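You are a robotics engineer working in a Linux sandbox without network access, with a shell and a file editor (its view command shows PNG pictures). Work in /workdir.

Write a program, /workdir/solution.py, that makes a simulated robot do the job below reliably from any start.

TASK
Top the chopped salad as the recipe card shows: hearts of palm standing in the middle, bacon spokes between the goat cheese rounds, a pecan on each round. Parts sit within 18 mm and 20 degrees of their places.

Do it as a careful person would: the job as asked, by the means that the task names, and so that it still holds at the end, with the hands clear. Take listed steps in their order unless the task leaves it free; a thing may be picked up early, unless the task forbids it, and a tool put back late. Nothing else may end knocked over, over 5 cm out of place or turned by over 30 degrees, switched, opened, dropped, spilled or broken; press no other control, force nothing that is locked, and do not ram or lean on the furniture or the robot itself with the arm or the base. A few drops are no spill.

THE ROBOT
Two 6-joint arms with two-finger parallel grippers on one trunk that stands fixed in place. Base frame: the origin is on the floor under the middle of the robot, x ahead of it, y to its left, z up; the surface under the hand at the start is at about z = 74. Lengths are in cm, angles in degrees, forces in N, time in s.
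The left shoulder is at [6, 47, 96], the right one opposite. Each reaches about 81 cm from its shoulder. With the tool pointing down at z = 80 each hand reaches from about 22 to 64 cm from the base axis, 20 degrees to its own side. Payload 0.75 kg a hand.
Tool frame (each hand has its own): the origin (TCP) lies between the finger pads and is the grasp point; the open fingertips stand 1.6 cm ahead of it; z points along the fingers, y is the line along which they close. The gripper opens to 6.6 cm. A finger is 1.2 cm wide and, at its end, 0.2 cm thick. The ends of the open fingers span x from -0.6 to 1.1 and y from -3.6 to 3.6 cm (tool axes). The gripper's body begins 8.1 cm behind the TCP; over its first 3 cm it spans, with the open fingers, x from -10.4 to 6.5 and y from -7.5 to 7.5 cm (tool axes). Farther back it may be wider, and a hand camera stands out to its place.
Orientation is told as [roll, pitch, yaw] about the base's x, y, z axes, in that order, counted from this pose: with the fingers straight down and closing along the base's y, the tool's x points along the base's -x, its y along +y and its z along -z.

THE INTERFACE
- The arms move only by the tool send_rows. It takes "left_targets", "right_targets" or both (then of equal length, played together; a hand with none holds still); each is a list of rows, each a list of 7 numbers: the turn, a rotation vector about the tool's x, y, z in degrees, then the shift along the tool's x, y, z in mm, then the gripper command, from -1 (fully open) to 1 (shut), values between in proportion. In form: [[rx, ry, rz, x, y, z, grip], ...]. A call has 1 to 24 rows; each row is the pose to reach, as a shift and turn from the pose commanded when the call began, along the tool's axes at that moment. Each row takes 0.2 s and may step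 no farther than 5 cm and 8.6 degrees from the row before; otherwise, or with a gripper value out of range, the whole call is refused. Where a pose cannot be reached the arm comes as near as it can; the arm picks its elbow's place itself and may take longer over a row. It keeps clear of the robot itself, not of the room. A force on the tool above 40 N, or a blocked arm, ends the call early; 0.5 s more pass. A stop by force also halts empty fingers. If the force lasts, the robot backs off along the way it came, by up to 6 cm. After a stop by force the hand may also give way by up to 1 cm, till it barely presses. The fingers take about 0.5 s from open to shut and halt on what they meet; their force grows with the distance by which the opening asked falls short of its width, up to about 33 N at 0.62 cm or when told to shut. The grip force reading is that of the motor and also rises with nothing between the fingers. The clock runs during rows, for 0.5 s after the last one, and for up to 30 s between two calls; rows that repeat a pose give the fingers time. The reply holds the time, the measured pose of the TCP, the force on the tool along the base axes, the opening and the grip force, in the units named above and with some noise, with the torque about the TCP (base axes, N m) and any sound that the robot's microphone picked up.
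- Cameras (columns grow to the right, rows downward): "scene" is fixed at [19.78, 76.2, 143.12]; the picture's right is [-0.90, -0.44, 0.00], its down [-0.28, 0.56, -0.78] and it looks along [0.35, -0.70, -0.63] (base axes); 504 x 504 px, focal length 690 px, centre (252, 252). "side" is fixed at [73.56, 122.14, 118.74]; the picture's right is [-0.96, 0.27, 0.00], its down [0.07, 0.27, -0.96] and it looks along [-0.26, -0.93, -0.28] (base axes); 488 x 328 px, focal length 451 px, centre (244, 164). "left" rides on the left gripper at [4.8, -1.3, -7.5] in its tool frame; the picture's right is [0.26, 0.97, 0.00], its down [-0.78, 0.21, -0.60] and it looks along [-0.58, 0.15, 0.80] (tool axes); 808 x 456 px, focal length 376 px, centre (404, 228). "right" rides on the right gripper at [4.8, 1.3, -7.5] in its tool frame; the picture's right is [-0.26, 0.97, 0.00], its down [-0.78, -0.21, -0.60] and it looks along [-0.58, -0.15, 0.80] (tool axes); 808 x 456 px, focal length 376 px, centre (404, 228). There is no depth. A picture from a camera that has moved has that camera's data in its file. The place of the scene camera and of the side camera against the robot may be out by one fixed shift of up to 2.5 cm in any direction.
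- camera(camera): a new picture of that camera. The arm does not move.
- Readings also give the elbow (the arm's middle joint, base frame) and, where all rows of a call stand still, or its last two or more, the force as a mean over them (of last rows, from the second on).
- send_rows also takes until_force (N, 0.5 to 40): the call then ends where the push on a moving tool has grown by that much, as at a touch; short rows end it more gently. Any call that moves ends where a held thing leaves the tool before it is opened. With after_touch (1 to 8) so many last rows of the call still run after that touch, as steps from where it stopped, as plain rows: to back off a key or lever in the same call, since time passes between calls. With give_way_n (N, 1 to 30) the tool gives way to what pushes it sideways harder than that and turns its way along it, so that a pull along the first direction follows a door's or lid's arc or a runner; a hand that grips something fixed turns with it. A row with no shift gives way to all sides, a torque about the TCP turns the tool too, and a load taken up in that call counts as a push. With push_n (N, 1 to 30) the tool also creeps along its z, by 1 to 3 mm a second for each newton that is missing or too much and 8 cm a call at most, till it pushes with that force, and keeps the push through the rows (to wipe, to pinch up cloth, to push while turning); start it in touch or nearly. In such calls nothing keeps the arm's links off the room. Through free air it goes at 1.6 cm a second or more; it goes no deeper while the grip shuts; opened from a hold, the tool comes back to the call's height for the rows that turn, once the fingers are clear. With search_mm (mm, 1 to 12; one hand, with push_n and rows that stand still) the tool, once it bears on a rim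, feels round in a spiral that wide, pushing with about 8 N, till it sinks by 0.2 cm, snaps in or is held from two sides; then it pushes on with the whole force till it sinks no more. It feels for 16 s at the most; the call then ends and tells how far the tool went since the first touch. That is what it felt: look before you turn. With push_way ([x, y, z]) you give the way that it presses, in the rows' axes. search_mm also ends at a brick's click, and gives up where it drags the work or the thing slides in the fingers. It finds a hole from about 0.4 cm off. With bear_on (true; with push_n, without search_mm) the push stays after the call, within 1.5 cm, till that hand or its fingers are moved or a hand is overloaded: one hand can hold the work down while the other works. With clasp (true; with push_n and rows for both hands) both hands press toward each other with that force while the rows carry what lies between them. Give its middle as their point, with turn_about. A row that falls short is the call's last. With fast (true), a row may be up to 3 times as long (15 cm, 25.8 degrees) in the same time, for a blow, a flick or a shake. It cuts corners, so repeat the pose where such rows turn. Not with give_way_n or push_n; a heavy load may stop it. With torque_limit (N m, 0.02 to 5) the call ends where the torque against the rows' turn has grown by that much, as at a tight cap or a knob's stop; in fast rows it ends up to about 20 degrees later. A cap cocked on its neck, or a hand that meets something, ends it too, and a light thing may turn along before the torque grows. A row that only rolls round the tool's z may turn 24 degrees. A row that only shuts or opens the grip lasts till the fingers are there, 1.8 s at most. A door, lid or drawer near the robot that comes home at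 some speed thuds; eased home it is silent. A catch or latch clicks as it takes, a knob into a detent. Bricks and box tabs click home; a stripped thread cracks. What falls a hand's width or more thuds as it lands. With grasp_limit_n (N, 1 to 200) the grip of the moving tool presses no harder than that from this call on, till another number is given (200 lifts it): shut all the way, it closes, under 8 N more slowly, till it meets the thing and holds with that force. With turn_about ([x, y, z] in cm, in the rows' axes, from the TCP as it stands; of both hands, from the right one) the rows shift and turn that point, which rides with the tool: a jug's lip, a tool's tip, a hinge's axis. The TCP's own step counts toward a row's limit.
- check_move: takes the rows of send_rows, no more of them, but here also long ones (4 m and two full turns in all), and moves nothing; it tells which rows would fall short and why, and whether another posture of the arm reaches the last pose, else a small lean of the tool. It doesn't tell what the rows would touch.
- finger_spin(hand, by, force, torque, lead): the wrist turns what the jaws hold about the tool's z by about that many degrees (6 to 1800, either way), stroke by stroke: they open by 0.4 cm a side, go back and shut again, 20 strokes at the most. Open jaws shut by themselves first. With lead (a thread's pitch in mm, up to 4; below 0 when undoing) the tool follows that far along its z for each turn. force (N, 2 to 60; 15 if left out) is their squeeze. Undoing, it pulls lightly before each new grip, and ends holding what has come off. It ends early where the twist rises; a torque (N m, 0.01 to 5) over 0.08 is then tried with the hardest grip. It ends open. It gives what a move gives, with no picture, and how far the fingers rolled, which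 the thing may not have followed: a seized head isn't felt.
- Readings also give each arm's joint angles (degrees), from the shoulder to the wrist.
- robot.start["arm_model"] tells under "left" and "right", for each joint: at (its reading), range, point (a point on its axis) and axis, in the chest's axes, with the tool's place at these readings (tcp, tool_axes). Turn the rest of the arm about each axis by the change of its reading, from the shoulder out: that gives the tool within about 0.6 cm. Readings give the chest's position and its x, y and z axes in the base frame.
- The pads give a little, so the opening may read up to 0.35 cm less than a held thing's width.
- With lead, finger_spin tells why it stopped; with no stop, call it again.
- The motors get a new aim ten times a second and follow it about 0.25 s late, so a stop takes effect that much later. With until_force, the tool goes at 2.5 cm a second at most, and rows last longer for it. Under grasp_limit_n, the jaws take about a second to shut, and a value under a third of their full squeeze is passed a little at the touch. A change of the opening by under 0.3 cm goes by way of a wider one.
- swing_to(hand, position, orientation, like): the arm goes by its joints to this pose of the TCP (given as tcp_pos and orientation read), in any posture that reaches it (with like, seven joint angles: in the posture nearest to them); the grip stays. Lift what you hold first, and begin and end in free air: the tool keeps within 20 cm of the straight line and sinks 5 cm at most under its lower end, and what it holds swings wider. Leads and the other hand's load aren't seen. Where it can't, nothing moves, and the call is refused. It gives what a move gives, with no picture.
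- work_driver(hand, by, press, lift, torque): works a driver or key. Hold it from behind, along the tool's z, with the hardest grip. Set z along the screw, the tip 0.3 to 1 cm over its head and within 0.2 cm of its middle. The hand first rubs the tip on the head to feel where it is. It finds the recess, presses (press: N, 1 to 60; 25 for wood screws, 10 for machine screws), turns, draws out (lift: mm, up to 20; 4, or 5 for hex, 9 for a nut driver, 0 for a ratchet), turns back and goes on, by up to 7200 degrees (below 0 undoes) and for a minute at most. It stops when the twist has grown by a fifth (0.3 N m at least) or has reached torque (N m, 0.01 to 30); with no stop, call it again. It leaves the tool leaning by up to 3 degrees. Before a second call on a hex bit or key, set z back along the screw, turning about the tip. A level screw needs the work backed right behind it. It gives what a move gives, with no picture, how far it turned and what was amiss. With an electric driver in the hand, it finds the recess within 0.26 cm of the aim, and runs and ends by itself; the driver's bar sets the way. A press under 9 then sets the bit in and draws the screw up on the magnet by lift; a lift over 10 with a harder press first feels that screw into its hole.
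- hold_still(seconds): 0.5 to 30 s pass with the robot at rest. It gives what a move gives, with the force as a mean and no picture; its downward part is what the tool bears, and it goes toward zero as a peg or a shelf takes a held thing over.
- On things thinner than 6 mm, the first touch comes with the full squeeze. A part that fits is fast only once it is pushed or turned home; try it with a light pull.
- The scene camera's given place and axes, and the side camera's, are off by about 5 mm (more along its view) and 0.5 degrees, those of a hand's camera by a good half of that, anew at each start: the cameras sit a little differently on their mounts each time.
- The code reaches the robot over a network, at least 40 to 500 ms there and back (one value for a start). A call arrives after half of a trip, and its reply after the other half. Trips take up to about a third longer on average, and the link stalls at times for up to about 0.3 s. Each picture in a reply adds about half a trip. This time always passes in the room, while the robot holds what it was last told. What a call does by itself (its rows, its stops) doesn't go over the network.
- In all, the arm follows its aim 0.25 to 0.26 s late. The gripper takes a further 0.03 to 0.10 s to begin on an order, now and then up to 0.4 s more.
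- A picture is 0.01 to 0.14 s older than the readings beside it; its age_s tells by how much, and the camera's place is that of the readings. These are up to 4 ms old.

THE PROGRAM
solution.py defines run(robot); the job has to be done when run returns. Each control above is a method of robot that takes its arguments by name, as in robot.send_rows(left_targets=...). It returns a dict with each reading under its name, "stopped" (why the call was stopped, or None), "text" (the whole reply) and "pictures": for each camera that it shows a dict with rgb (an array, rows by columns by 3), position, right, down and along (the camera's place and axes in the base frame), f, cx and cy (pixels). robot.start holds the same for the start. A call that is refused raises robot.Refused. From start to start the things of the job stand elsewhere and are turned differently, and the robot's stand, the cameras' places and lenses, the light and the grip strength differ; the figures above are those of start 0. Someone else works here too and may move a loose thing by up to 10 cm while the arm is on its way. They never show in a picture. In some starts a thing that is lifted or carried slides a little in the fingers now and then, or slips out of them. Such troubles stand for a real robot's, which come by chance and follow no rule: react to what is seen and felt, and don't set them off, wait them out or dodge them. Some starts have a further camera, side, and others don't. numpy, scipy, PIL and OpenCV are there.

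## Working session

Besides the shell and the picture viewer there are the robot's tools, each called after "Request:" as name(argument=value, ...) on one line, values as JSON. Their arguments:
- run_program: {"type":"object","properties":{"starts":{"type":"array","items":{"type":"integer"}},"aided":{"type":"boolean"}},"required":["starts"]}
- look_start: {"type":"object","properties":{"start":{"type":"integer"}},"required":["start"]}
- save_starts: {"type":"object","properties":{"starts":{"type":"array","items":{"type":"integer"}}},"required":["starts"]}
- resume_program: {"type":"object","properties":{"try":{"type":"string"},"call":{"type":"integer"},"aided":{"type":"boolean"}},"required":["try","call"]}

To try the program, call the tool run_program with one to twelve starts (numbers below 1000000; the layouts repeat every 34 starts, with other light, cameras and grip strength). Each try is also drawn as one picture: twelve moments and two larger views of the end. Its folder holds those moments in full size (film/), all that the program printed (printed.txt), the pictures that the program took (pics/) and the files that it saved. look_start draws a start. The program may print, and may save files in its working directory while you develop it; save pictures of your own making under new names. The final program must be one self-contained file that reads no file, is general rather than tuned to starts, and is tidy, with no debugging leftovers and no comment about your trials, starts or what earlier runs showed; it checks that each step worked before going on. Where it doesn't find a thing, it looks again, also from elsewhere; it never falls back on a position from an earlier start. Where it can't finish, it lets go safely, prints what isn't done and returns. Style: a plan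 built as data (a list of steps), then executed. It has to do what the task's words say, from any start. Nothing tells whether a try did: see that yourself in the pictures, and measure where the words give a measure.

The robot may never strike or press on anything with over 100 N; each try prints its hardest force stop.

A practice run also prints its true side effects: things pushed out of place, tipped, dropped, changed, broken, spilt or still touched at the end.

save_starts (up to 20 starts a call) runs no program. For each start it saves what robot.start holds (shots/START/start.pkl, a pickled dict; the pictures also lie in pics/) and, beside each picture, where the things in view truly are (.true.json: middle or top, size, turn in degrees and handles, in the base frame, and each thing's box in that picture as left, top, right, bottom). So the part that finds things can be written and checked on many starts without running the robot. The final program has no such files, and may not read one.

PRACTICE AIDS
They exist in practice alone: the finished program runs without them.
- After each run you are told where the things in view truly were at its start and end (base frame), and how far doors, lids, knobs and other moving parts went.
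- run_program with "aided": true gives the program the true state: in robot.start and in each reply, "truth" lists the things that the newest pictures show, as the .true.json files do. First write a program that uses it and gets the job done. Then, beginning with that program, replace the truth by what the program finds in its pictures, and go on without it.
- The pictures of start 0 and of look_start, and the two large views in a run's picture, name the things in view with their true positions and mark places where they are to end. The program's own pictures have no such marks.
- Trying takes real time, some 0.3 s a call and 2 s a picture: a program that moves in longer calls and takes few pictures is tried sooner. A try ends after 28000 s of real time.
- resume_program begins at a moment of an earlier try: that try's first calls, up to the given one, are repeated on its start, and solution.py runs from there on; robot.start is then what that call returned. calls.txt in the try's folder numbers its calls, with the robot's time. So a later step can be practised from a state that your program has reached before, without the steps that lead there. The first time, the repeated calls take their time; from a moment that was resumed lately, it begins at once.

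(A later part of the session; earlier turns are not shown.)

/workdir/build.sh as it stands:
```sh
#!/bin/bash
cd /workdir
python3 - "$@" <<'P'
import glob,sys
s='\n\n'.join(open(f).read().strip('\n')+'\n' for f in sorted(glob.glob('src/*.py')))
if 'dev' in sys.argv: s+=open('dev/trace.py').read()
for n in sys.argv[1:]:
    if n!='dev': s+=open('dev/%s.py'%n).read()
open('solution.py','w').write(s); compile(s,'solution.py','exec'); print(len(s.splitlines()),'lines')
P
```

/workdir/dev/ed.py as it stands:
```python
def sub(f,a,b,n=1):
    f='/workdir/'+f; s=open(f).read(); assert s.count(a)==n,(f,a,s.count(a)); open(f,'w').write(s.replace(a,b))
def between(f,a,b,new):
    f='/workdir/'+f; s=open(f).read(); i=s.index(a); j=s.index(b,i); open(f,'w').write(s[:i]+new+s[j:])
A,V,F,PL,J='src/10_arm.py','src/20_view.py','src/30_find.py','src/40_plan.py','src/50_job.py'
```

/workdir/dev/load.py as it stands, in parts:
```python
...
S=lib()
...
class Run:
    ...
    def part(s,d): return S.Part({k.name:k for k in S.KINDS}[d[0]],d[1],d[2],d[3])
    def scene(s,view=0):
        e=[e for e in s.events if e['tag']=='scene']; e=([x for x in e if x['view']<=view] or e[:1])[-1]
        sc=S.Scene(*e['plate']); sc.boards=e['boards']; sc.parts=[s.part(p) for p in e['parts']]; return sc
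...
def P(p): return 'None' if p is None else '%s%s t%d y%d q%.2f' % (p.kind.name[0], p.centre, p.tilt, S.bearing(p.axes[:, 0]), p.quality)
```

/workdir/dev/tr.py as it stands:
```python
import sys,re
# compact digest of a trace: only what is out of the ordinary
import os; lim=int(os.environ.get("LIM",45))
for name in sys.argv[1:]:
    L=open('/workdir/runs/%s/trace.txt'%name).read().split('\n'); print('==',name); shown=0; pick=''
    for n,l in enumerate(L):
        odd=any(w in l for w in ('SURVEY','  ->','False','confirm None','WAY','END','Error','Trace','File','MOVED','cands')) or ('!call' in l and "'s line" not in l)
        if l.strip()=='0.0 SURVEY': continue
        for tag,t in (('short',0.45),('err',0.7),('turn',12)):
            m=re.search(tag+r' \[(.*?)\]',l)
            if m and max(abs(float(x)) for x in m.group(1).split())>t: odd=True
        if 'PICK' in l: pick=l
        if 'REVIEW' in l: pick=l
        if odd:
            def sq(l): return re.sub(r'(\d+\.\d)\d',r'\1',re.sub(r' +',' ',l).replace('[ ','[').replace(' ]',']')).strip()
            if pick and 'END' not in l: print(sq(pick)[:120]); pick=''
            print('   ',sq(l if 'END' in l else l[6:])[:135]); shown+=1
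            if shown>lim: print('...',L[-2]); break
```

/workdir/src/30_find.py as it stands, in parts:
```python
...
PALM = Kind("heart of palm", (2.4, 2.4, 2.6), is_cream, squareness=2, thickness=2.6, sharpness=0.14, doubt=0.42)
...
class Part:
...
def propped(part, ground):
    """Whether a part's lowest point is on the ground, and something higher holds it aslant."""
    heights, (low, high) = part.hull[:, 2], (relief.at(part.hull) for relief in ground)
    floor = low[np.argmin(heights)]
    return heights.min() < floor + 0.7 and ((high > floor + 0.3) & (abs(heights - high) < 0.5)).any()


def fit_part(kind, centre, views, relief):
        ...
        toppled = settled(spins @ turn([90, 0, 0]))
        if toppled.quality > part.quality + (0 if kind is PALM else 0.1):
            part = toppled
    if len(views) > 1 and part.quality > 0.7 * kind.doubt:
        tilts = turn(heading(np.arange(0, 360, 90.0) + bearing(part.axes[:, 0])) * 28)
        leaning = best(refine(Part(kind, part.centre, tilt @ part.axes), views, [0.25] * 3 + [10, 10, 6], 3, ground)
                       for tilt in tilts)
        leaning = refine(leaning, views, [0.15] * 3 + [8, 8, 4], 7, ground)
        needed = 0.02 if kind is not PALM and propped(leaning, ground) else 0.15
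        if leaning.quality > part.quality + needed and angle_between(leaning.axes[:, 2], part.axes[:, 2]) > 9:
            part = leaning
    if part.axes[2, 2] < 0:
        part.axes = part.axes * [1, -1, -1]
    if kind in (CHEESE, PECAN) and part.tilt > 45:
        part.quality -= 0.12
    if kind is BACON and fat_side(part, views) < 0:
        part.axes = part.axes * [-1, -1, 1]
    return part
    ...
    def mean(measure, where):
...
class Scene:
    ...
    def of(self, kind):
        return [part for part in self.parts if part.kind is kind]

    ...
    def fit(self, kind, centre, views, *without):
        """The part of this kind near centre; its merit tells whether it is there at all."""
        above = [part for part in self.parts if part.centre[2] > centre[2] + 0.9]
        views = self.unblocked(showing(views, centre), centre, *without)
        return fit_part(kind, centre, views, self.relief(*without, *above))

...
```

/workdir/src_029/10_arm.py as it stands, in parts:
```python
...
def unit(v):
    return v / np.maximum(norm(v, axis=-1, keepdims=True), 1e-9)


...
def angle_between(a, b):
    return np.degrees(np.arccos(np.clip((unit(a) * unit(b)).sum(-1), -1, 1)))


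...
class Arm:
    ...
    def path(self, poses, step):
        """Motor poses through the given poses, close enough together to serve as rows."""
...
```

```bash
cd /workdir && python3 - <<'E'
import sys; sys.path.insert(0,'dev')
from ed import *
sub(F,"        needed = 0.02 if kind is not PALM and propped(leaning, ground) else 0.15\n",
"        needed = 0.02 if kind is not PALM and propped(leaning, ground) else 0.3 if kind.round else 0.15\n")
E
cat > dev/e5.py <<'E'
from load import *
R=Run('035_start140'); sc=R.scene(0)
last=[e for e in R.events if e['tag']=='confirm'][-1]
sc.parts=[R.part(p) for p in last['parts']]
for e in [e for e in R.events if e['tag'] in('study','review') and R[e['view']].call>=460][:9]:
    views=[R[e['view']-k] for k in (2,1,0)]
    g=max(sc.of(S.CHEESE),key=lambda p:p.centre[0]); p=max(sc.of(S.PECAN),key=lambda p:p.centre[0])
    print(e['tag'],e['view'],P(sc.fit(S.CHEESE,g.centre,views,g)),P(sc.fit(S.PECAN,p.centre,views,p)))
E
python3 dev/e5.py; for r in 1024 143 146 147 150; do LIM=6 python3 dev/tr.py 035_start$r | cut -c1-170 | tail -n +1 | head -8; done; python3 dev/score.py 035_start{1024,140,141,142,143,144,145,146,147,148,149,150} | cut -c1-150
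```

```text
study 99 g[63.15 -0.63 77.53] t0 y-18 q0.57 p[62.66 -0.56 78.69] t0 y4 q1.00
review 99 g[63.15 -0.63 77.53] t0 y-18 q0.57 p[62.66 -0.56 78.69] t0 y4 q1.00
study 102 g[63.15 -0.62 77.5 ] t0 y-22 q0.55 p[62.69 -0.56 78.66] t0 y3 q1.00
study 128 g[63.15 -0.63 77.54] t0 y-34 q0.55 p[62.67 -0.57 78.7 ] t0 y4 q1.00
review 131 g[63.18 -0.51 77.35] t0 y-18 q0.51 p[62.74 -0.52 78.62] t0 y0 q0.98
study 134 g[63.15 -0.64 77.57] t0 y-23 q0.55 p[62.68 -0.57 78.7 ] t0 y3 q1.00
study 160 g[63.16 -0.62 77.4 ] t0 y-12 q0.56 p[62.69 -0.57 78.7 ] t0 y3 q1.00
study 186 g[63.17 -0.62 77.51] t0 y-14 q0.57 p[62.68 -0.57 78.69] t0 y3 q1.00
review 189 g[63.18 -0.53 77.34] t0 y-23 q0.53 p[62.74 -0.52 78.63] t0 y0 q0.98
== 035_start1024
401.0 PICK call 165 left cost 5.8 b[32.7 -0.0 74.5] t0 y1 q0.9 => b[59.9 4.9 77.3] t0 y60 q0.0
    -> b[48.6 -42.3 75.1] t23 y11 q0.9 TRUE[48.1 -42.9 75.] t29 y11
490.5 PICK call 196 right cost 6.2 b[48.6 -42.3 75.1] t23 y11 q0.9 => b[60.1 -6.6 77.3] t0 y-58 q0.0
    confirm None TRUE[50.1 -49.5 74.5] t0 y8
    picked False w 6.6
    cands b[50.6 -48.9 74.5] t0 y8 q0.9 ; b[45.8 -40.6 76.4] t0 y101 q0.0
    -> b[50.6 -48.9 74.5] t0 y8 q0.9 TRUE[50.1 -49.5 74.5] t0 y8
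== 035_start143
143.1 PICK call 53 left cost 0.8 h[46.3 27.4 76.3] t0 y-27 q0.6 => h[52.8 1.0 78.1] t0 y-1 q0.0
    ease [52.9 0.8 77.7] lean22 slack 1.8 short [-0.0 -0.1 0.4] calls 4 aim-pose [-0.4 -0.0 0.1] sup 5.7
305.3 REVIEW
    -> b[59.2 -24.1 75.3] t0 y-132 q0.9 TRUE[58.7 -24.6 75.5] t0 y-135
389.0 PICK call 158 left cost 2.2 b[31.6 -8.1 74.3] t0 y70 q0.8 => b[54.1 6.8 77.3] t0 y58 q0.0
    -> b[59.4 -44.0 75.4] t0 y173 q0.9 TRUE[58.7 -44.4 75.5] t0 y171
733.0 PICK call 319 right cost 0.5 p[49.6 -38.6 75.4] t0 y88 q1.0 => p[47.2 -4.5 78.8] t0 y-121 q0.0
== 035_start146
79.8 PICK call 45 left cost 3.6 h[54.8 37.3 75.2] t0 y-37 q0.6 => h[33. 9. 75.3] t0 y0 q0.0
    picked False w 4.2
    cands h[62.7 39.6 75.3] t0 y-34 q0.7 ; h[55.5 24.1 78.0] t89 y103 q0.5
    -> h[62.7 39.6 75.3] t0 y-34 q0.7 TRUE[62.4 41. 75.3] t0 y-172
    -> h[42.9 18.9 76.3] t0 y-29 q0.7 TRUE[43. 19.9 76.3] t0 y143
353.7 REVIEW
    -> b[57.5 -48.9 75.0] t14 y-91 q0.9 TRUE[58.5 -47.6 75.3] t16 y-92
== 035_start147
501.3 PICK call 198 left cost 3.3 b[33.2 -0.4 74.5] t0 y-1 q0.9 => b[60.4 11.4 77.3] t0 y63 q0.0
    -> b[68.8 -30.8 74.9] t9 y-136 q0.9 TRUE[68.9 -30.1 75.1] t10 y-138
    1083.8 END cpu 160 pictures 86 calls 461
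== 035_start150
    cands p[52.7 -14.2 75.0] t50 y30 q0.7 ; p[50.6 7.2 77.0] t0 y36 q0.3
641.3 PICK call 264 left cost 1.6 b[33.2 -0. 74.5] t0 y0 q0.9 => b[57.0 11.2 77.3] t0 y60 q0.0
    -> b[66.6 -23.6 75.3] t0 y-33 q0.9 TRUE[67. -24.2 75.5] t0 y-35
787.7 PICK call 319 left cost 0.2 b[33.0 -0.2 74.5] t0 y148 q0.9 => b[47.1 5.2 77.3] t0 y-179 q0.0
    picked False w 3.9
    cands b[28.2 -3.6 74.5] t0 y149 q0.9 ; b[32.4 0.4 74.4] t0 y-6 q0.0
    -> b[28.2 -3.6 74.5] t0 y149 q0.9 TRUE[28.8 -3.8 74.5] t0 y147
035_start1024 OK  h 1/7/5 mm | b 4/3/4 mm 0/2/3 deg | g 1/7/3 mm | c 4/7/7 mm 2/2/1 deg
035_start140 OK  h 1/5/4 mm | b 3/2/6 mm 5/1/1 deg | g 3/2/4 mm | c 7/3/2 mm 3/4/1 deg
035_start141 BAD h 2/6/5 mm | b 1/3/1 mm 0/0/2 deg | g 8/3/3 mm | c 54/3/114 mm 74/2/54 deg dz2.8
035_start142 OK  h 7/4/7 mm | b 4/4/2 mm 3/0/3 deg | g 4/2/5 mm | c 5/3/7 mm 0/4/2 deg
035_start143 OK  h 1/3/4 mm | b 3/4/2 mm 1/2/1 deg | g 6/1/2 mm | c 5/5/2 mm 5/10/0 deg
035_start144 OK  h 3/3/3 mm | b 1/1/3 mm 1/2/3 deg | g 4/3/5 mm | c 1/5/2 mm 0/1/3 deg
035_start145 OK  h 5/2/6 mm | b 2/4/1 mm 2/0/3 deg | g 4/1/4 mm | c 6/1/2 mm 0/6/1 deg
035_start146 OK  h 12/4/13 mm | b 8/7/6 mm 6/2/1 deg | g 11/1/6 mm | c 14/9/8 mm 4/7/1 deg
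035_start147 OK  h 4/4/7 mm | b 2/2/3 mm 1/2/1 deg | g 5/2/3 mm | c 3/2/1 mm 5/2/4 deg
035_start148 OK  h 2/2/3 mm | b 2/4/4 mm 0/1/2 deg | g 4/1/6 mm | c 8/4/6 mm 0/2/1 deg
035_start149 OK  h 5/2/2 mm | b 1/4/3 mm 0/1/1 deg | g 0/4/3 mm | c 1/6/4 mm 2/10/3 deg
035_start150 OK  h 3/2/6 mm | b 5/10/2 mm 1/2/3 deg | g 3/2/1 mm | c 11/3/2 mm 3/0/1 deg
```

```bash
cd /workdir && grep -E "cal |plate |placed|REVIEW|^ *[0-9.]+ [hbgp]\[" runs/035_start146/trace.txt | cut -c1-260 | head -40; sed -n '/^def calibrate/,$p' src/20_view.py
```

```text
  79.8 cal 0.088 [ 0.28  0.03 -0.4  -4.25 -0.78 -1.81  0.21  0.04 -0.09 -0.4  -0.33 -0.18] [ 1.81 -0.07  0.39 -7.44  1.68 -2.52 -0.13 -0.18 -0.   -0.09  0.08 -0.12]
  79.8 plate [56.7 -5.4 76.8] 3 
 198.4   placed True h[32.97  9.08 75.29] t0 y-1 q0.73 err [-0.03  0.08 -0.01]  TRUE[33.2  9.9 75.3] t0 y135
 236.2   placed True h[59.06 -5.69 78.09] t0 y9 q0.63 err [ 0.26 -0.4  -0.01]  TRUE[59.2 -4.4 78.1] t0 y95
 280.2   placed True h[55.31 -3.82 78.06] t0 y116 q0.66 err [-0.25 -0.18 -0.04]  TRUE[55.7 -2.6 78.1] t0 y107
 317.3   placed True h[33.14  8.87 75.3 ] t0 y-1 q0.75 err [ 0.14 -0.13  0.  ]  TRUE[33.4  9.7 75.3] t0 y84
 353.7   placed True h[55.22 -7.92 78.06] t0 y-111 q0.64 err [-0.53 -0.65 -0.04]  TRUE[55.7 -6.9 78.1] t0 y93
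 353.7 REVIEW
 368.0 h[55.27 -8.   78.27] t0 y-18 q0.60 ; h[55.3  -3.73 78.33] t0 y-19 q0.63 ; h[58.81 -5.6  78.3 ] t0 y-34 q0.61
 482.5   placed True b[60.03  0.11 77.36] t0 y57 q0.95 err [ 0.28 -0.46  0.06]  TRUE[60.1  1.1 77.3] t0 y58
 527.7   placed True b[ 60.93 -11.36  77.33] t0 y-57 q0.95 err [ 0.58 -0.34  0.03]  TRUE[ 61.3 -10.   77.3] t0 y-57
 613.8   placed True b[49.87 -5.92 77.34] t0 y-172 q0.93 err [-0.14 -0.17  0.04]  TRUE[50.2 -4.9 77.3] t0 y-174
 613.8 REVIEW
 628.1 h[55.26 -8.01 78.29] t0 y-29 q0.59 ; b[ 60.81 -11.22  77.49] t0 y-56 q0.89 ; h[55.26 -3.7  78.33] t0 y-23 q0.63 ; h[58.79 -5.61 78.29] t0 y-18 q0.60 ; b[59.72 -0.2  77.47] t0 y57 q0.93 ; b[49.81 -5.92 77.44] t0 y-173 q0.90
 668.9   placed True g[33.04  8.77 74.7 ] t0 y-2 q0.51 err [ 0.04 -0.23 -0.1 ]  TRUE[33.4  9.6 74.8] t0 y-16
 711.5   placed False g[63.39 -5.05 77.6 ] t0 y3 q0.00 err [0. 0. 0.]  TRUE[62.5 -4.7 77.6] t0 y-85
 760.1   placed True g[63.18 -5.36 77.57] t0 y5 q0.74 err [-0.21 -0.31 -0.03]  TRUE[63.7 -4.3 77.6] t0 y-79
 798.4   placed True g[52.99  0.17 77.51] t0 y121 q0.82 err [-0.06 -0.05 -0.09]  TRUE[53.4  1.4 77.6] t0 y-20
 835.4   placed True g[32.87 -0.11 74.72] t0 y-1 q0.51 err [-0.13 -0.11 -0.08]  TRUE[33.4  0.8 74.8] t0 y12
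 874.0   placed True g[ 53.44 -11.63  77.58] t0 y-113 q0.76 err [-0.22 -0.26 -0.02]  TRUE[ 54.  -10.5  77.6] t0 y51
 874.0 REVIEW
 888.5 g[ 53.57 -11.64  77.73] t0 y-15 q0.83 ; g[53.03  0.27 77.7 ] t0 y-43 q0.85 ; h[55.26 -8.   78.29] t0 y-23 q0.59 ; b[ 60.65 -11.3   77.44] t0 y-57 q0.90 ; h[55.23 -3.69 78.36] t0 y-18 q0.61 ; h[58.79 -6.33 78.29] t0 y-1 q0.63 ; b[59.74 -0.15 77.47] t0 y5
 935.6   placed True p[62.73 -5.83 78.82] t0 y1 q0.98 err [-0.57 -0.57 -0.03]  TRUE[63.2 -4.8 78.9] t0 y0
1033.7   placed True p[52.21  0.26 78.85] t0 y119 q0.98 err [-0.83  0.01  0.  ]  TRUE[52.6  1.3 78.9] t0 y117
1136.5   placed True p[ 53.56 -11.96  78.86] t0 y-117 q0.99 err [-0.05 -0.45  0.01]  TRUE[ 53.9 -10.8  78.9] t0 y-117
1136.5 REVIEW
1150.8 g[ 53.45 -11.66  77.81] t0 y-34 q0.70 ; g[53.    0.4  77.65] t0 y-24 q0.71 ; h[55.25 -8.   78.23] t0 y-44 q0.59 ; b[ 60.68 -11.37  77.5 ] t0 y-56 q0.88 ; p[62.8  -6.05 78.95] t0 y-1 q0.99 ; p[52.23  0.14 79.01] t0 y115 q0.95 ; h[55.24 -3.69 78.32] t0 y-
def calibrate(arms, views):
    """Fit the arms' joint offsets and camera mounts so that all views agree on the table.

    Returns the typical disagreement that is left.
    """
    features = [view.vein_features() for view in views]
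    links = [(i, j, features[i][1][a], features[j][1][b]) for i, j in combinations(range(len(views)), 2)
             if features[i] and features[j] for a, b in match_veins(features[i], features[j], 9.0)]
    if len(links) < 150:
        return np.inf
    first, second, first_rays, second_rays = map(np.array, zip(*links))
    own = [np.array([view.arm is arm for view in views]) for arm in arms]
    tcps, tools = (np.array(part) for part in zip(*[view.reading for view in views]))
    corners = []
    for n, side in product(range(len(arms)), (-1, 1)):
        seen = [view.fingertip_corner(side) for view in views
                if view.arm is arms[n] and view.width > FULL_OPENING - 0.1]
        seen = [ray for ray in seen if ray is not None]
        if seen:
            corners.append((n, TIP_CORNER * [1, side, 1], np.median(seen, axis=0)))
    spread = np.tile([0.6, 0.3, 0.4, 3, 3, 3] + [0.4] * 3 + [0.3, 0.3, 0.4], len(arms))

    def gaps(errors):
        places, axes = np.zeros_like(tcps), np.zeros_like(tools)
        for arm, mine, error in zip(arms, own, errors):
            places[mine], axes[mine] = arm.true_camera(tcps[mine], tools[mine], error)
        spots = []
        for index, rays in ((first, first_rays), (second, second_rays)):
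            rays = apply(axes[index], rays)
            spots.append(places[index, :2] + rays[:, :2] * (TABLE - places[index, 2:]) / rays[:, 2:])
        return spots[0] - spots[1]

    def residuals(flat, tolerance):
        errors = flat.reshape(-1, 12)
        gap = gaps(errors)
        size = np.maximum(norm(gap, axis=1, keepdims=True) / tolerance, 1e-6)
        parts = [(gap * np.sqrt(np.log1p(size ** 2)) / size / 0.3).ravel(), flat / spread]
        for n, corner, ray in corners:
            local = (corner - arms[n].mount_place - errors[n, 9:]) @ turn(errors[n, 6:9]) @ arms[n].mount_axes
            parts.append((local[:2] / local[2] - ray[:2]) / 0.004)
        return np.concatenate(parts)

    flat = np.concatenate([arm.errors for arm in arms])
    for tolerance in (2.0, 0.5, 0.15):
        flat = least_squares(residuals, flat, args=(tolerance,), x_scale=spread, max_nfev=25).x
    for arm, error in zip(arms, flat.reshape(-1, 12)):
        arm.errors = error
    for view in views:
        view.locate()
    return float(np.median(norm(gaps(flat.reshape(-1, 12)), axis=1)))


def balance(arm, views):
    """Take the marble's colour in this arm's camera as neutral."""
    table = flat_grid((46, 0), (24, 54), 1.0, TABLE)
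    values = np.concatenate([sample(view.masked, view.project(table)).reshape(-1, 4)
                             for view in views if view.arm is arm])
    values = values[(values[:, 3] > 250) & (values[:, :3].max(axis=1) > 80), :3]
    colours = np.log(values + 10) @ OPPONENTS
    plain = (values.max(axis=1) < 250) & (norm(colours[:, 1:] - [0.11, 0.07], axis=1) < 0.16)
    if plain.sum() > 100:
        arm.marble = np.median(colours[plain], axis=0)


# Survey poses of the left hand, mirrored for the right: fingertips, lean, yaw.
SURVEY = [((34, 22, 91), (0, 0), -130), ((50, 30, 97), (-9, 4), -60), ((58, 30, 97), (19, -6), -30),
          ((58, 18, 97), (17, -10), 0), ((46, 42, 92), (-10, 1), 30), ((30, 26, 88), (0, 0), 60),
          ((38, 22, 97), (16, -12), 110), ((54, 10, 97), (16, -12), 110), ((58, 38, 97), (20, -3), 140),
          ((38, 34, 97), (19, -8), 120)]
REST = ((27, 40, 98), (0, 0), 0)


def mirrored(arm, pose):
    tip, lean, yaw = pose
    return np.multiply(tip, [1.0, arm.sign, 1]), leaning_axes(np.multiply(lean, [1, arm.sign]), yaw * arm.sign)
```

```bash
cd /workdir && cat > dev/h4.py <<'E'
from load import *
H=pickle.load(open('/workdir/cache/holds2.pkl','rb'))
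for kind in ('pecan','bacon strip','goat cheese round','heart of palm'):
    rows=[]
    for h in H:
        if h['kind']!=kind or h['after'] is None or h['goal'][1][2]<77: continue
        g=h['goal'][1]; e=h['after'][1]-g; lean=S.angle_between(h['tool'][:,2],-S.UP); d=S.unit(h['tool'][:,2]*[1,1,0])
        rows.append((lean,e@d,e@np.cross(S.UP,d),e[0],np.linalg.norm(e[:2])))
    a=np.array(rows); print(kind,'unconfirmed',sum(h['kind']==kind and h['after'] is None for h in H))
    for lo,hi in((0,20),(20,35),(35,45),(45,60)):
        m=(a[:,0]>=lo)&(a[:,0]<hi)
        if m.sum()>2: print('  lean',lo,hi,m.sum(),'fwd %.2f±%.2f side %.2f±%.2f  x %.2f±%.2f max %.2f'%(a[m,1].mean(),a[m,1].std(),a[m,2].mean(),a[m,2].std(),a[m,3].mean(),a[m,3].std(),a[m,4].max()))
E
python3 dev/h4.py
```

```text
pecan unconfirmed 1
  lean 0 20 45 fwd -0.05±0.19 side 0.00±0.13  x -0.06±0.17 max 0.66
  lean 20 35 45 fwd -0.20±0.23 side -0.00±0.24  x -0.15±0.24 max 0.97
  lean 35 45 32 fwd -0.15±0.23 side 0.03±0.38  x -0.13±0.24 max 1.13
  lean 45 60 17 fwd -0.13±0.22 side 0.06±0.27  x -0.14±0.20 max 0.81
bacon strip unconfirmed 2
  lean 0 20 60 fwd 0.04±0.17 side -0.06±0.19  x 0.04±0.18 max 0.67
  lean 20 35 35 fwd 0.06±0.22 side -0.02±0.25  x 0.10±0.26 max 0.82
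  lean 35 45 47 fwd -0.05±0.20 side -0.01±0.18  x -0.03±0.20 max 0.66
  lean 45 60 9 fwd 0.06±0.26 side 0.03±0.20  x 0.04±0.21 max 0.51
goat cheese round unconfirmed 0
  lean 0 20 48 fwd -0.05±0.16 side -0.02±0.12  x -0.04±0.12 max 0.44
  lean 20 35 45 fwd -0.07±0.15 side -0.03±0.13  x -0.08±0.16 max 0.54
  lean 35 45 41 fwd -0.15±0.18 side -0.08±0.12  x -0.16±0.19 max 0.57
  lean 45 60 9 fwd -0.27±0.45 side -0.05±0.22  x -0.26±0.36 max 1.41
heart of palm unconfirmed 1
  lean 0 20 20 fwd -0.03±0.29 side 0.05±0.21  x 0.03±0.28 max 0.87
  lean 20 35 77 fwd -0.12±0.22 side -0.03±0.18  x -0.10±0.22 max 0.84
  lean 35 45 44 fwd -0.08±0.14 side -0.02±0.17  x -0.07±0.14 max 0.60
  lean 45 60 8 fwd 0.01±0.30 side -0.01±0.16  x -0.03±0.24 max 0.60
```

```bash
cd /workdir && ./build.sh dev && awk 'length>120' src/*.py | wc -l && cp -r src src_036
```

```text
1639 lines
0
```

Request:
run_program(starts=[140,141,151,152,153,154,155,156,157,158,159,160], aided=true)

```text
start 140: the program ran to its end; ended at 848 s after 416 calls; force stops 0; side effects: none; picture: runs/036_start140/film.png
truly, at the start (base frame, cm): salad plate middle [56.5, -1.5, 75.4], turned -90.0 degrees; heart of palm piece middle [42.3, 36.4, 75.3], turned 117.0 degrees; heart of palm piece middle [30.3, 17.8, 75.3], turned -77.0 degrees; heart of palm piece middle [38.8, 16.8, 75.3], turned -57.0 degrees; bacon strip middle [48.1, -42.9, 75.0], turned 10.0 degrees; bacon strip middle [49.4, -23.9, 75.5], turned -92.0 degrees; bacon strip middle [60.5, -37.0, 75.0], turned 54.0 degrees; goat cheese round middle [69.8, 33.7, 75.8], turned -16.0 degrees; goat cheese round middle [67.0, 27.1, 75.8], turned -28.0 degrees; goat cheese round middle [64.1, 18.8, 75.8], turned 95.0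 degrees; candied pecan middle [41.9, -22.7, 75.5], turned -68.0 degrees; candied pecan middle [42.7, -31.1, 75.5], turned 8.0 degrees; candied pecan middle [44.4, -38.1, 75.5], turned 16.0 degrees; white prep board middle [47.3, -30.0, 74.5], turned -77.0 degrees
truly, at the end (base frame, cm): salad plate middle [56.5, -1.5, 75.4], turned -90.0 degrees; heart of palm piece middle [55.2, -3.4, 78.1], turned 83.0 degrees; heart of palm piece middle [55.7, 0.6, 78.1], turned 167.0 degrees; heart of palm piece middle [58.3, -1.3, 78.1], turned -121.0 degrees; bacon strip middle [49.7, -1.8, 77.3], turned 180.0 degrees; bacon strip middle [60.2, 4.4, 77.3], turned 59.0 degrees; bacon strip middle [60.1, -6.8, 77.3], turned -58.0 degrees; goat cheese round middle [53.3, -7.2, 77.6], turned -89.0 degrees; goat cheese round middle [63.5, -1.4, 77.6], turned -71.0 degrees; goat cheese round middle [53.0, 4.2, 77.6], turned 95.0 degrees; candied pecan middle [63.4, -1.4, 78.9], turned -5.0 degrees; candied pecan middle [53.3, -7.5, 78.9], turned -119.0 degrees; candied pecan middle [53.1, 4.4, 78.9], turned -58.0 degrees; white prep board middle [47.4, -30.0, 74.5], turned -76.0 degrees
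The salad is topped.

start 141: the program ran to its end; ended at 1022 s after 522 calls; force stops 0; side effects: none; picture: runs/036_start141/film.png
truly, at the start (base frame, cm): salad plate middle [58.3, -4.4, 75.4], turned -92.0 degrees; heart of palm piece middle [57.6, 36.5, 75.3], turned -80.0 degrees; heart of palm piece middle [34.9, 21.8, 76.3], turned -144.0 degrees; heart of palm piece middle [63.9, 32.6, 75.3], turned -59.0 degrees; bacon strip middle [36.9, 1.2, 74.5], turned -13.0 degrees; bacon strip middle [55.3, -52.4, 74.5], turned 32.0 degrees; bacon strip middle [63.9, -23.3, 74.5], turned 67.0 degrees; goat cheese round middle [49.0, 31.9, 75.8], turned -2.0 degrees; goat cheese round middle [47.8, 24.8, 75.8], turned -14.0 degrees; goat cheese round middle [46.7, 17.7, 75.8], turned -6.0 degrees; candied pecan middle [42.1, -22.9, 75.4], turned 96.0 degrees; candied pecan middle [43.7, -32.6, 75.5], turned 103.0 degrees; candied pecan middle [41.8, -41.9, 75.5], turned 1.0 degrees; maple prep board middle [43.9, 25.5, 74.5], turned -99.0 degrees; white prep board middle [46.8, -34.8, 74.5], turned -92.0 degrees
truly, at the end (base frame, cm): salad plate middle [58.3, -4.4, 75.4], turned -92.0 degrees; heart of palm piece middle [60.3, -4.6, 78.1], turned -119.0 degrees; heart of palm piece middle [56.8, -1.9, 78.1], turned -125.0 degrees; heart of palm piece middle [57.1, -6.4, 78.1], turned -95.0 degrees; bacon strip middle [61.7, 0.9, 77.3], turned 61.0 degrees; bacon strip middle [61.5, -10.4, 77.3], turned -62.0 degrees; bacon strip middle [51.1, -4.4, 77.3], turned 177.0 degrees; goat cheese round middle [54.7, -10.1, 77.6], turned 23.0 degrees; goat cheese round middle [65.3, -4.6, 77.6], turned -63.0 degrees; goat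 cheese round middle [54.8, 1.6, 77.6], turned 97.0 degrees; candied pecan middle [54.7, -10.3, 78.9], turned 60.0 degrees; candied pecan middle [65.0, -4.9, 78.9], turned 2.0 degrees; candied pecan middle [54.8, 1.7, 78.9], turned -58.0 degrees; white prep board middle [46.6, -34.9, 74.5], turned -92.0 degrees; maple prep board middle [43.5, 25.6, 74.5], turned -100.0 degrees
The salad is topped.

start 151: the program ran to its end; ended at 867 s after 419 calls; force stops 0; side effects: none; picture: runs/036_start151/film.png
truly, at the start (base frame, cm): salad plate middle [55.9, 1.2, 75.4], turned -87.0 degrees; heart of palm piece middle [59.6, 22.4, 75.3], turned -162.0 degrees; heart of palm piece middle [42.8, 34.3, 76.3], turned -83.0 degrees; heart of palm piece middle [67.8, 24.8, 75.3], turned -148.0 degrees; bacon strip middle [59.5, -43.8, 75.5], turned -125.0 degrees; bacon strip middle [59.0, -35.5, 75.5], turned -93.0 degrees; bacon strip middle [40.3, -29.6, 74.5], turned 140.0 degrees; goat cheese round middle [57.9, 49.8, 74.8], turned -129.0 degrees; goat cheese round middle [51.5, 28.8, 75.8], turned -6.0 degrees; goat cheese round middle [51.4, 21.6, 75.8], turned 2.0 degrees; candied pecan middle [52.3, -20.0, 75.0], turned -22.0 degrees; candied pecan middle [50.0, -32.1, 75.5], turned -7.0 degrees; candied pecan middle [49.8, -39.3, 75.5], turned 1.0 degrees; maple prep board middle [47.5, 28.9, 74.5], turned -91.0 degrees; white prep board middle [54.7, -32.3, 74.5], turned -92.0 degrees
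truly, at the end (base frame, cm): salad plate middle [55.9, 1.2, 75.4], turned -86.0 degrees; heart of palm piece middle [58.1, 1.5, 78.1], turned -125.0 degrees; heart of palm piece middle [54.8, 2.9, 78.1], turned -166.0 degrees; heart of palm piece middle [55.4, -0.9, 78.1], turned -155.0 degrees; bacon strip middle [49.1, 0.9, 77.3], turned -177.0 degrees; bacon strip middle [59.3, 7.2, 77.3], turned 63.0 degrees; bacon strip middle [59.6, -3.9, 77.3], turned -61.0 degrees; goat cheese round middle [52.1, 6.9, 77.6], turned -166.0 degrees; goat cheese round middle [52.7, -4.9, 77.6], turned -4.0 degrees; goat cheese round middle [62.7, 1.6, 77.6], turned 94.0 degrees; candied pecan middle [51.8, 7.1, 78.9], turned -52.0 degrees; candied pecan middle [62.6, 1.6, 78.9], turned 0.0 degrees; candied pecan middle [52.4, -5.0, 78.9], turned -116.0 degrees; maple prep board middle [47.4, 28.9, 74.5], turned -91.0 degrees; white prep board middle [54.9, -32.4, 74.5], turned -91.0 degrees
The salad is topped.

start 152: the program ran to its end; ended at 896 s after 448 calls; force stops 0; side effects: none; picture: runs/036_start152/film.png
truly, at the start (base frame, cm): salad plate middle [57.1, 5.1, 75.4], turned -92.0 degrees; heart of palm piece middle [35.4, 19.3, 75.3], turned -1.0 degrees; heart of palm piece middle [70.0, 26.5, 75.3], turned -31.0 degrees; heart of palm piece middle [45.3, 50.1, 75.3], turned 161.0 degrees; bacon strip middle [65.9, -14.8, 74.5], turned 10.0 degrees; bacon strip middle [46.8, -39.1, 74.5], turned -20.0 degrees; bacon strip middle [37.4, -30.1, 74.5], turned -147.0 degrees; goat cheese round middle [54.4, 40.8, 75.8], turned 25.0 degrees; goat cheese round middle [56.4, 32.9, 75.8], turned 68.0 degrees; goat cheese round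 middle [55.1, 25.4, 75.8], turned 1.0 degrees; candied pecan middle [46.1, -12.9, 75.5], turned -106.0 degrees; candied pecan middle [46.3, -23.5, 75.5], turned -5.0 degrees; candied pecan middle [46.3, -30.7, 75.5], turned 3.0 degrees; white prep board middle [51.0, -23.5, 74.5], turned -90.0 degrees; maple prep board middle [51.3, 32.7, 74.5], turned -92.0 degrees
truly, at the end (base frame, cm): salad plate middle [57.0, 5.1, 75.4], turned -92.0 degrees; heart of palm piece middle [58.8, 5.0, 78.1], turned -29.0 degrees; heart of palm piece middle [55.9, 7.0, 78.1], turned -100.0 degrees; heart of palm piece middle [56.0, 3.9, 78.1], turned -107.0 degrees; bacon strip middle [50.2, 5.8, 77.3], turned 178.0 degrees; bacon strip middle [59.6, -0.5, 77.3], turned -64.0 degrees; bacon strip middle [60.9, 10.8, 77.3], turned 57.0 degrees; goat cheese round middle [53.9, 11.0, 77.6], turned 114.0 degrees; goat cheese round middle [53.5, -0.6, 77.6], turned 91.0 degrees; goat cheese round middle [63.8, 5.0, 77.6], turned 84.0 degrees; candied pecan middle [53.4, -0.9, 78.9], turned -123.0 degrees; candied pecan middle [63.9, 4.9, 78.9], turned 2.0 degrees; candied pecan middle [54.0, 11.4, 78.9], turned 117.0 degrees; maple prep board middle [51.3, 32.7, 74.5], turned -92.0 degrees; white prep board middle [51.0, -23.4, 74.5], turned -90.0 degrees
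The salad is topped.

start 153: the program ran to its end; ended at 978 s after 468 calls; force stops 0; side effects: none; picture: runs/036_start153/film.png
truly, at the start (base frame, cm): salad plate middle [53.9, 5.7, 75.4], turned -91.0 degrees; heart of palm piece middle [39.1, 32.3, 75.3], turned -33.0 degrees; heart of palm piece middle [64.4, 24.3, 75.3], turned -16.0 degrees; heart of palm piece middle [31.1, 14.1, 75.3], turned 94.0 degrees; bacon strip middle [38.9, -40.2, 74.5], turned 93.0 degrees; bacon strip middle [63.3, -17.5, 74.5], turned 3.0 degrees; bacon strip middle [54.7, -26.4, 75.5], turned -166.0 degrees; goat cheese round middle [55.6, 45.8, 75.5], turned 84.0 degrees; goat cheese round middle [56.2, 39.4, 75.8], turned 7.0 degrees; goat cheese round middle [55.0, 26.3, 75.8], turned 3.0 degrees; candied pecan middle [43.0, -15.1, 75.5], turned 9.0 degrees; candied pecan middle [44.3, -21.9, 75.5], turned 111.0 degrees; candied pecan middle [43.6, -29.5, 75.5], turned 5.0 degrees; maple prep board middle [51.0, 33.5, 74.5], turned -90.0 degrees; white prep board middle [48.0, -22.1, 74.5], turned -88.0 degrees
truly, at the end (base frame, cm): salad plate middle [53.9, 5.7, 75.4], turned -91.0 degrees; heart of palm piece middle [52.9, 7.7, 78.1], turned -115.0 degrees; heart of palm piece middle [55.5, 5.7, 78.1], turned -57.0 degrees; heart of palm piece middle [52.7, 3.9, 78.1], turned 29.0 degrees; bacon strip middle [57.2, -0.2, 77.3], turned -65.0 degrees; bacon strip middle [47.2, 6.0, 77.3], turned 180.0 degrees; bacon strip middle [57.4, 11.5, 77.3], turned 58.0 degrees; goat cheese round middle [60.6, 5.7, 77.6], turned -59.0 degrees; goat cheese round middle [50.8, 11.8, 77.6], turned -74.0 degrees; goat cheese round middle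 [50.3, 0.2, 77.6], turned 42.0 degrees; candied pecan middle [60.7, 5.8, 78.9], turned 180.0 degrees; candied pecan middle [50.3, 0.0, 78.9], turned -120.0 degrees; candied pecan middle [50.8, 11.8, 78.9], turned -62.0 degrees; maple prep board middle [51.0, 33.5, 74.5], turned -90.0 degrees; white prep board middle [47.9, -22.1, 74.5], turned -88.0 degrees
The salad is topped.

start 154: the program ran to its end; ended at 785 s after 429 calls; force stops 0; side effects: none; picture: runs/036_start154/film.png
truly, at the start (base frame, cm): salad plate middle [53.5, -5.5, 75.4], turned -90.0 degrees; heart of palm piece middle [53.0, 35.7, 75.2], turned 174.0 degrees; heart of palm piece middle [66.2, 13.8, 75.3], turned 20.0 degrees; heart of palm piece middle [36.5, 31.4, 75.3], turned -173.0 degrees; bacon strip middle [54.6, -30.3, 75.0], turned -33.0 degrees; bacon strip middle [47.4, -50.1, 75.1], turned -79.0 degrees; bacon strip middle [74.4, -31.0, 74.5], turned 31.0 degrees; goat cheese round middle [54.5, 28.6, 75.8], turned 4.0 degrees; goat cheese round middle [54.1, 21.4, 75.8], turned -8.0 degrees; goat cheese round middle [53.8, 14.2, 75.8], turned 0.0 degrees; candied pecan middle [38.4, -30.4, 75.5], turned 16.0 degrees; candied pecan middle [40.6, -39.2, 75.5], turned 88.0 degrees; candied pecan middle [40.7, -44.6, 75.5], turned 12.0 degrees; maple prep board middle [50.1, 21.6, 74.5], turned -93.0 degrees; white prep board middle [44.2, -36.8, 74.5], turned -81.0 degrees
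truly, at the end (base frame, cm): salad plate middle [53.5, -5.5, 75.4], turned -90.0 degrees; heart of palm piece middle [55.8, -5.5, 78.1], turned -26.0 degrees; heart of palm piece middle [52.3, -7.6, 78.1], turned 84.0 degrees; heart of palm piece middle [52.7, -3.9, 78.1], turned 110.0 degrees; bacon strip middle [56.9, -11.2, 77.3], turned -59.0 degrees; bacon strip middle [56.7, 0.2, 77.3], turned 61.0 degrees; bacon strip middle [46.9, -5.6, 77.3], turned -178.0 degrees; goat cheese round middle [50.2, -11.5, 77.6], turned 20.0 degrees; goat cheese round middle [60.0, -6.0, 77.6], turned -52.0 degrees; goat cheese round middle [50.0, 0.0, 77.6], turned -52.0 degrees; candied pecan middle [49.7, -0.3, 78.9], turned 126.0 degrees; candied pecan middle [59.9, -5.9, 78.9], turned 173.0 degrees; candied pecan middle [50.2, -11.5, 78.9], turned 63.0 degrees; white prep board middle [44.3, -36.7, 74.5], turned -81.0 degrees; maple prep board middle [50.1, 21.6, 74.5], turned -93.0 degrees
The salad is topped.

start 155: the program ran to its end; ended at 724 s after 363 calls; force stops 0; side effects: none; picture: runs/036_start155/film.png
truly, at the start (base frame, cm): salad plate middle [44.1, 4.8, 75.4], turned -1.0 degrees; heart of palm piece middle [40.2, 21.8, 75.3], turned -35.0 degrees; heart of palm piece middle [49.3, 43.8, 76.3], turned -45.0 degrees; heart of palm piece middle [64.3, 9.2, 75.3], turned -136.0 degrees; bacon strip middle [60.0, -26.0, 75.5], turned 75.0 degrees; bacon strip middle [57.9, -39.1, 75.0], turned -55.0 degrees; bacon strip middle [36.5, -18.4, 74.5], turned 151.0 degrees; goat cheese round middle [52.3, 48.9, 75.4], turned -86.0 degrees; goat cheese round middle [50.9, 31.9, 75.8], turned 73.0 degrees; goat cheese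 round middle [50.7, 25.7, 75.8], turned 4.0 degrees; candied pecan middle [57.3, -15.2, 75.5], turned 22.0 degrees; candied pecan middle [53.8, -20.0, 75.5], turned 162.0 degrees; candied pecan middle [51.9, -26.9, 75.5], turned -178.0 degrees; white prep board middle [57.7, -24.2, 74.5], turned -108.0 degrees; maple prep board middle [46.7, 37.0, 74.5], turned -99.0 degrees
truly, at the end (base frame, cm): salad plate middle [44.1, 4.8, 75.4], turned -1.0 degrees; heart of palm piece middle [45.7, 3.6, 78.1], turned -55.0 degrees; heart of palm piece middle [42.0, 3.7, 78.1], turned -93.0 degrees; heart of palm piece middle [44.1, 6.8, 78.1], turned 163.0 degrees; bacon strip middle [49.9, 7.9, 77.3], turned 28.0 degrees; bacon strip middle [38.3, 8.1, 77.3], turned 152.0 degrees; bacon strip middle [44.0, -1.9, 77.3], turned -92.0 degrees; goat cheese round middle [44.0, 11.9, 77.6], turned -80.0 degrees; goat cheese round middle [38.2, 1.7, 77.6], turned 63.0 degrees; goat cheese round middle [49.5, 1.3, 77.6], turned 32.0 degrees; candied pecan middle [49.6, 1.2, 78.9], turned -31.0 degrees; candied pecan middle [38.4, 1.5, 78.9], turned -152.0 degrees; candied pecan middle [43.4, 11.6, 78.9], turned -87.0 degrees; maple prep board middle [46.7, 37.0, 74.5], turned -99.0 degrees; white prep board middle [58.0, -24.0, 74.5], turned -108.0 degrees
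The salad is topped.

start 156: the program ran to its end; ended at 765 s after 351 calls; force stops 0; side effects: none; picture: runs/036_start156/film.png
truly, at the start (base frame, cm): salad plate middle [44.1, -4.9, 75.4], turned -172.0 degrees; heart of palm piece middle [40.9, 15.2, 76.3], turned -72.0 degrees; heart of palm piece middle [67.8, 29.9, 75.3], turned -73.0 degrees; heart of palm piece middle [62.8, 26.0, 75.3], turned 69.0 degrees; bacon strip middle [32.4, -44.0, 74.5], turned -149.0 degrees; bacon strip middle [53.2, -43.1, 75.5], turned 9.0 degrees; bacon strip middle [66.3, -26.3, 75.2], turned -8.0 degrees; goat cheese round middle [47.6, 39.0, 75.8], turned 68.0 degrees; goat cheese round middle [48.3, 27.7, 75.8], turned 8.0 degrees; goat cheese round middle [50.0, 20.7, 75.8], turned 16.0 degrees; candied pecan middle [51.2, -26.7, 75.5], turned -9.0 degrees; candied pecan middle [49.8, -31.9, 75.5], turned -61.0 degrees; candied pecan middle [47.3, -40.5, 75.5], turned -13.0 degrees; maple prep board middle [44.4, 26.8, 74.5], turned -77.0 degrees; white prep board middle [53.8, -34.9, 74.5], turned -106.0 degrees
truly, at the end (base frame, cm): salad plate middle [44.1, -4.9, 75.4], turned -172.0 degrees; heart of palm piece middle [45.1, -3.2, 78.1], turned -140.0 degrees; heart of palm piece middle [44.1, -7.1, 78.1], turned -151.0 degrees; heart of palm piece middle [42.0, -4.5, 78.1], turned 50.0 degrees; bacon strip middle [50.5, -7.3, 77.3], turned -21.0 degrees; bacon strip middle [43.2, 1.8, 77.3], turned 100.0 degrees; bacon strip middle [38.9, -9.1, 77.3], turned -142.0 degrees; goat cheese round middle [44.9, -11.9, 77.6], turned -106.0 degrees; goat cheese round middle [37.9, -2.6, 77.6], turned -32.0 degrees; goat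 cheese round middle [49.2, -1.0, 77.6], turned 145.0 degrees; candied pecan middle [49.2, -1.1, 78.9], turned -141.0 degrees; candied pecan middle [37.9, -2.6, 78.9], turned -22.0 degrees; candied pecan middle [45.1, -11.8, 78.9], turned -81.0 degrees; maple prep board middle [44.4, 26.8, 74.5], turned -77.0 degrees; white prep board middle [53.8, -34.9, 74.5], turned -106.0 degrees
The salad is topped.

start 157: the program ran to its end; ended at 945 s after 441 calls; force stops 0; side effects: none; picture: runs/036_start157/film.png
truly, at the start (base frame, cm): salad plate middle [54.4, 3.6, 75.4], turned -90.0 degrees; heart of palm piece middle [33.7, 23.7, 75.3], turned -18.0 degrees; heart of palm piece middle [69.2, 29.9, 75.2], turned -81.0 degrees; heart of palm piece middle [50.7, 23.3, 76.3], turned 135.0 degrees; bacon strip middle [56.4, -17.2, 75.5], turned 18.0 degrees; bacon strip middle [37.0, -1.5, 74.5], turned -111.0 degrees; bacon strip middle [65.8, -41.3, 74.5], turned -72.0 degrees; goat cheese round middle [59.6, 54.2, 74.8], turned -98.0 degrees; goat cheese round middle [61.2, 33.2, 75.8], turned 3.0 degrees; goat cheese round middle [62.1, 26.1, 75.8], turned 11.0 degrees; candied pecan middle [43.7, -15.9, 75.5], turned 5.0 degrees; candied pecan middle [44.1, -23.8, 75.5], turned -86.0 degrees; candied pecan middle [44.9, -30.7, 75.5], turned -76.0 degrees; white prep board middle [48.3, -23.2, 74.5], turned -92.0 degrees
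truly, at the end (base frame, cm): salad plate middle [54.4, 3.6, 75.4], turned -90.0 degrees; heart of palm piece middle [53.4, 2.0, 78.1], turned 89.0 degrees; heart of palm piece middle [52.9, 5.6, 78.1], turned -13.0 degrees; heart of palm piece middle [56.2, 3.7, 78.1], turned 126.0 degrees; bacon strip middle [58.0, 9.5, 77.3], turned 61.0 degrees; bacon strip middle [57.9, -2.0, 77.3], turned -64.0 degrees; bacon strip middle [47.7, 3.8, 77.3], turned 179.0 degrees; goat cheese round middle [50.9, 9.5, 77.6], turned -78.0 degrees; goat cheese round middle [50.9, -2.1, 77.6], turned -108.0 degrees; goat cheese round middle [60.9, 3.7, 77.6], turned -17.0 degrees; candied pecan middle [50.8, -2.4, 78.9], turned 60.0 degrees; candied pecan middle [51.1, 9.4, 78.9], turned -60.0 degrees; candied pecan middle [60.8, 3.4, 78.9], turned -1.0 degrees; white prep board middle [48.8, -22.8, 74.5], turned -92.0 degrees; maple prep board middle [57.2, 32.7, 74.5], turned -82.0 degrees
The salad is topped.

start 158: the program ran to its end; ended at 890 s after 424 calls; force stops 0; side effects: none; picture: runs/036_start158/film.png
truly, at the start (base frame, cm): salad plate middle [61.7, -9.5, 75.4], turned -91.0 degrees; heart of palm piece middle [44.2, 4.1, 75.3], turned 155.0 degrees; heart of palm piece middle [31.2, 19.7, 75.3], turned -164.0 degrees; heart of palm piece middle [42.0, 23.1, 75.3], turned -7.0 degrees; bacon strip middle [73.4, -44.3, 74.5], turned 119.0 degrees; bacon strip middle [59.0, -36.5, 75.5], turned -147.0 degrees; bacon strip middle [39.1, -47.5, 74.5], turned -106.0 degrees; goat cheese round middle [69.7, 23.7, 74.8], turned -57.0 degrees; goat cheese round middle [59.7, 20.6, 75.8], turned -33.0 degrees; goat cheese round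 middle [60.0, 11.3, 75.8], turned 3.0 degrees; candied pecan middle [51.3, -30.2, 75.5], turned -84.0 degrees; candied pecan middle [52.4, -41.1, 75.5], turned -2.0 degrees; candied pecan middle [52.5, -50.3, 75.5], turned -111.0 degrees; white prep board middle [57.1, -40.8, 74.5], turned -87.0 degrees; maple prep board middle [56.0, 18.5, 74.5], turned -90.0 degrees
truly, at the end (base frame, cm): salad plate middle [61.7, -9.5, 75.4], turned -91.0 degrees; heart of palm piece middle [63.7, -9.7, 78.1], turned 117.0 degrees; heart of palm piece middle [60.6, -7.9, 78.1], turned 119.0 degrees; heart of palm piece middle [60.6, -11.6, 78.1], turned -68.0 degrees; bacon strip middle [55.1, -9.6, 77.3], turned 179.0 degrees; bacon strip middle [65.2, -15.3, 77.3], turned -57.0 degrees; bacon strip middle [65.4, -3.8, 77.3], turned 54.0 degrees; goat cheese round middle [58.3, -15.5, 77.6], turned -112.0 degrees; goat cheese round middle [68.4, -10.0, 77.6], turned -117.0 degrees; goat cheese round middle [58.3, -4.1, 77.6], turned -29.0 degrees; candied pecan middle [58.4, -15.7, 78.9], turned -124.0 degrees; candied pecan middle [58.3, -4.0, 78.9], turned 119.0 degrees; candied pecan middle [68.3, -9.9, 78.9], turned -176.0 degrees; white prep board middle [57.2, -40.8, 74.5], turned -87.0 degrees; maple prep board middle [56.0, 18.5, 74.5], turned -90.0 degrees
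The salad is topped.

start 159: the program ran to its end; ended at 843 s after 431 calls; force stops 0; side effects: none; picture: runs/036_start159/film.png
truly, at the start (base frame, cm): salad plate middle [46.8, 5.8, 75.4], turned 94.0 degrees; heart of palm piece middle [33.1, 23.7, 75.3], turned -141.0 degrees; heart of palm piece middle [68.6, 26.6, 75.3], turned 3.0 degrees; heart of palm piece middle [63.8, 28.1, 75.3], turned 37.0 degrees; bacon strip middle [63.1, -43.3, 74.5], turned -50.0 degrees; bacon strip middle [36.8, -32.8, 74.5], turned -38.0 degrees; bacon strip middle [70.8, -31.6, 74.5], turned -89.0 degrees; goat cheese round middle [55.2, 49.5, 74.8], turned 110.0 degrees; goat cheese round middle [55.0, 33.5, 75.8], turned -5.0 degrees; goat cheese round middle [55.0, 26.3, 75.8], turned 3.0 degrees; candied pecan middle [46.8, -12.4, 75.5], turned 37.0 degrees; candied pecan middle [46.3, -23.5, 75.5], turned -5.0 degrees; candied pecan middle [46.0, -29.2, 75.5], turned -94.0 degrees; white prep board middle [51.0, -23.5, 74.5], turned -90.0 degrees; maple prep board middle [51.0, 33.5, 74.5], turned -90.0 degrees
truly, at the end (base frame, cm): salad plate middle [46.8, 5.8, 75.4], turned 94.0 degrees; heart of palm piece middle [48.2, 4.0, 78.1], turned -149.0 degrees; heart of palm piece middle [47.7, 7.9, 78.1], turned -49.0 degrees; heart of palm piece middle [44.5, 5.6, 78.1], turned 44.0 degrees; bacon strip middle [43.9, -0.2, 77.3], turned -114.0 degrees; bacon strip middle [53.4, 6.5, 77.3], turned 4.0 degrees; bacon strip middle [42.8, 11.2, 77.3], turned 124.0 degrees; goat cheese round middle [40.1, 5.2, 77.6], turned 65.0 degrees; goat cheese round middle [49.5, 11.9, 77.6], turned -4.0 degrees; goat cheese round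 middle [50.4, 0.5, 77.6], turned 51.0 degrees; candied pecan middle [40.0, 5.3, 78.9], turned 3.0 degrees; candied pecan middle [50.7, 0.3, 78.9], turned -60.0 degrees; candied pecan middle [49.6, 11.8, 78.9], turned -113.0 degrees; maple prep board middle [51.0, 33.5, 74.5], turned -90.0 degrees; white prep board middle [51.2, -23.4, 74.5], turned -90.0 degrees
The salad is topped.

start 160: the program ran to its end; ended at 863 s after 439 calls; force stops 0; side effects: none; picture: runs/036_start160/film.png
truly, at the start (base frame, cm): salad plate middle [51.8, 4.1, 75.4], turned -90.0 degrees; heart of palm piece middle [63.9, 21.3, 75.3], turned -93.0 degrees; heart of palm piece middle [37.9, 46.2, 75.3], turned -156.0 degrees; heart of palm piece middle [28.7, 22.8, 75.3], turned -84.0 degrees; bacon strip middle [35.4, -30.3, 74.5], turned 145.0 degrees; bacon strip middle [57.3, -39.6, 74.5], turned 11.0 degrees; bacon strip middle [70.1, -25.1, 74.5], turned -91.0 degrees; goat cheese round middle [55.0, 40.7, 75.8], turned 7.0 degrees; goat cheese round middle [55.0, 33.5, 75.8], turned -5.0 degrees; goat cheese round middle [54.0, 23.1, 75.8], turned 115.0 degrees; candied pecan middle [48.0, -13.5, 75.5], turned -98.0 degrees; candied pecan middle [48.3, -23.4, 75.5], turned -109.0 degrees; candied pecan middle [48.6, -31.2, 75.5], turned -29.0 degrees; maple prep board middle [51.0, 33.5, 74.5], turned -90.0 degrees; white prep board middle [51.5, -23.3, 74.5], turned -89.0 degrees
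truly, at the end (base frame, cm): salad plate middle [51.8, 4.1, 75.4], turned -90.0 degrees; heart of palm piece middle [53.7, 4.0, 78.1], turned -113.0 degrees; heart of palm piece middle [50.5, 6.1, 78.1], turned 107.0 degrees; heart of palm piece middle [50.7, 2.5, 78.1], turned 22.0 degrees; bacon strip middle [55.3, 9.8, 77.3], turned 59.0 degrees; bacon strip middle [54.9, -1.5, 77.3], turned -62.0 degrees; bacon strip middle [45.1, 4.3, 77.3], turned -176.0 degrees; goat cheese round middle [48.4, 9.9, 77.6], turned 32.0 degrees; goat cheese round middle [48.3, -1.6, 77.6], turned -117.0 degrees; goat cheese round middle [58.1, 4.3, 77.6], turned -172.0 degrees; candied pecan middle [57.8, 5.0, 78.9], turned 1.0 degrees; candied pecan middle [48.7, -1.7, 78.9], turned -119.0 degrees; candied pecan middle [48.2, 10.0, 78.9], turned -61.0 degrees; maple prep board middle [50.9, 33.5, 74.5], turned -90.0 degrees; white prep board middle [51.7, -23.1, 74.5], turned -89.0 degrees
The salad is topped.
```

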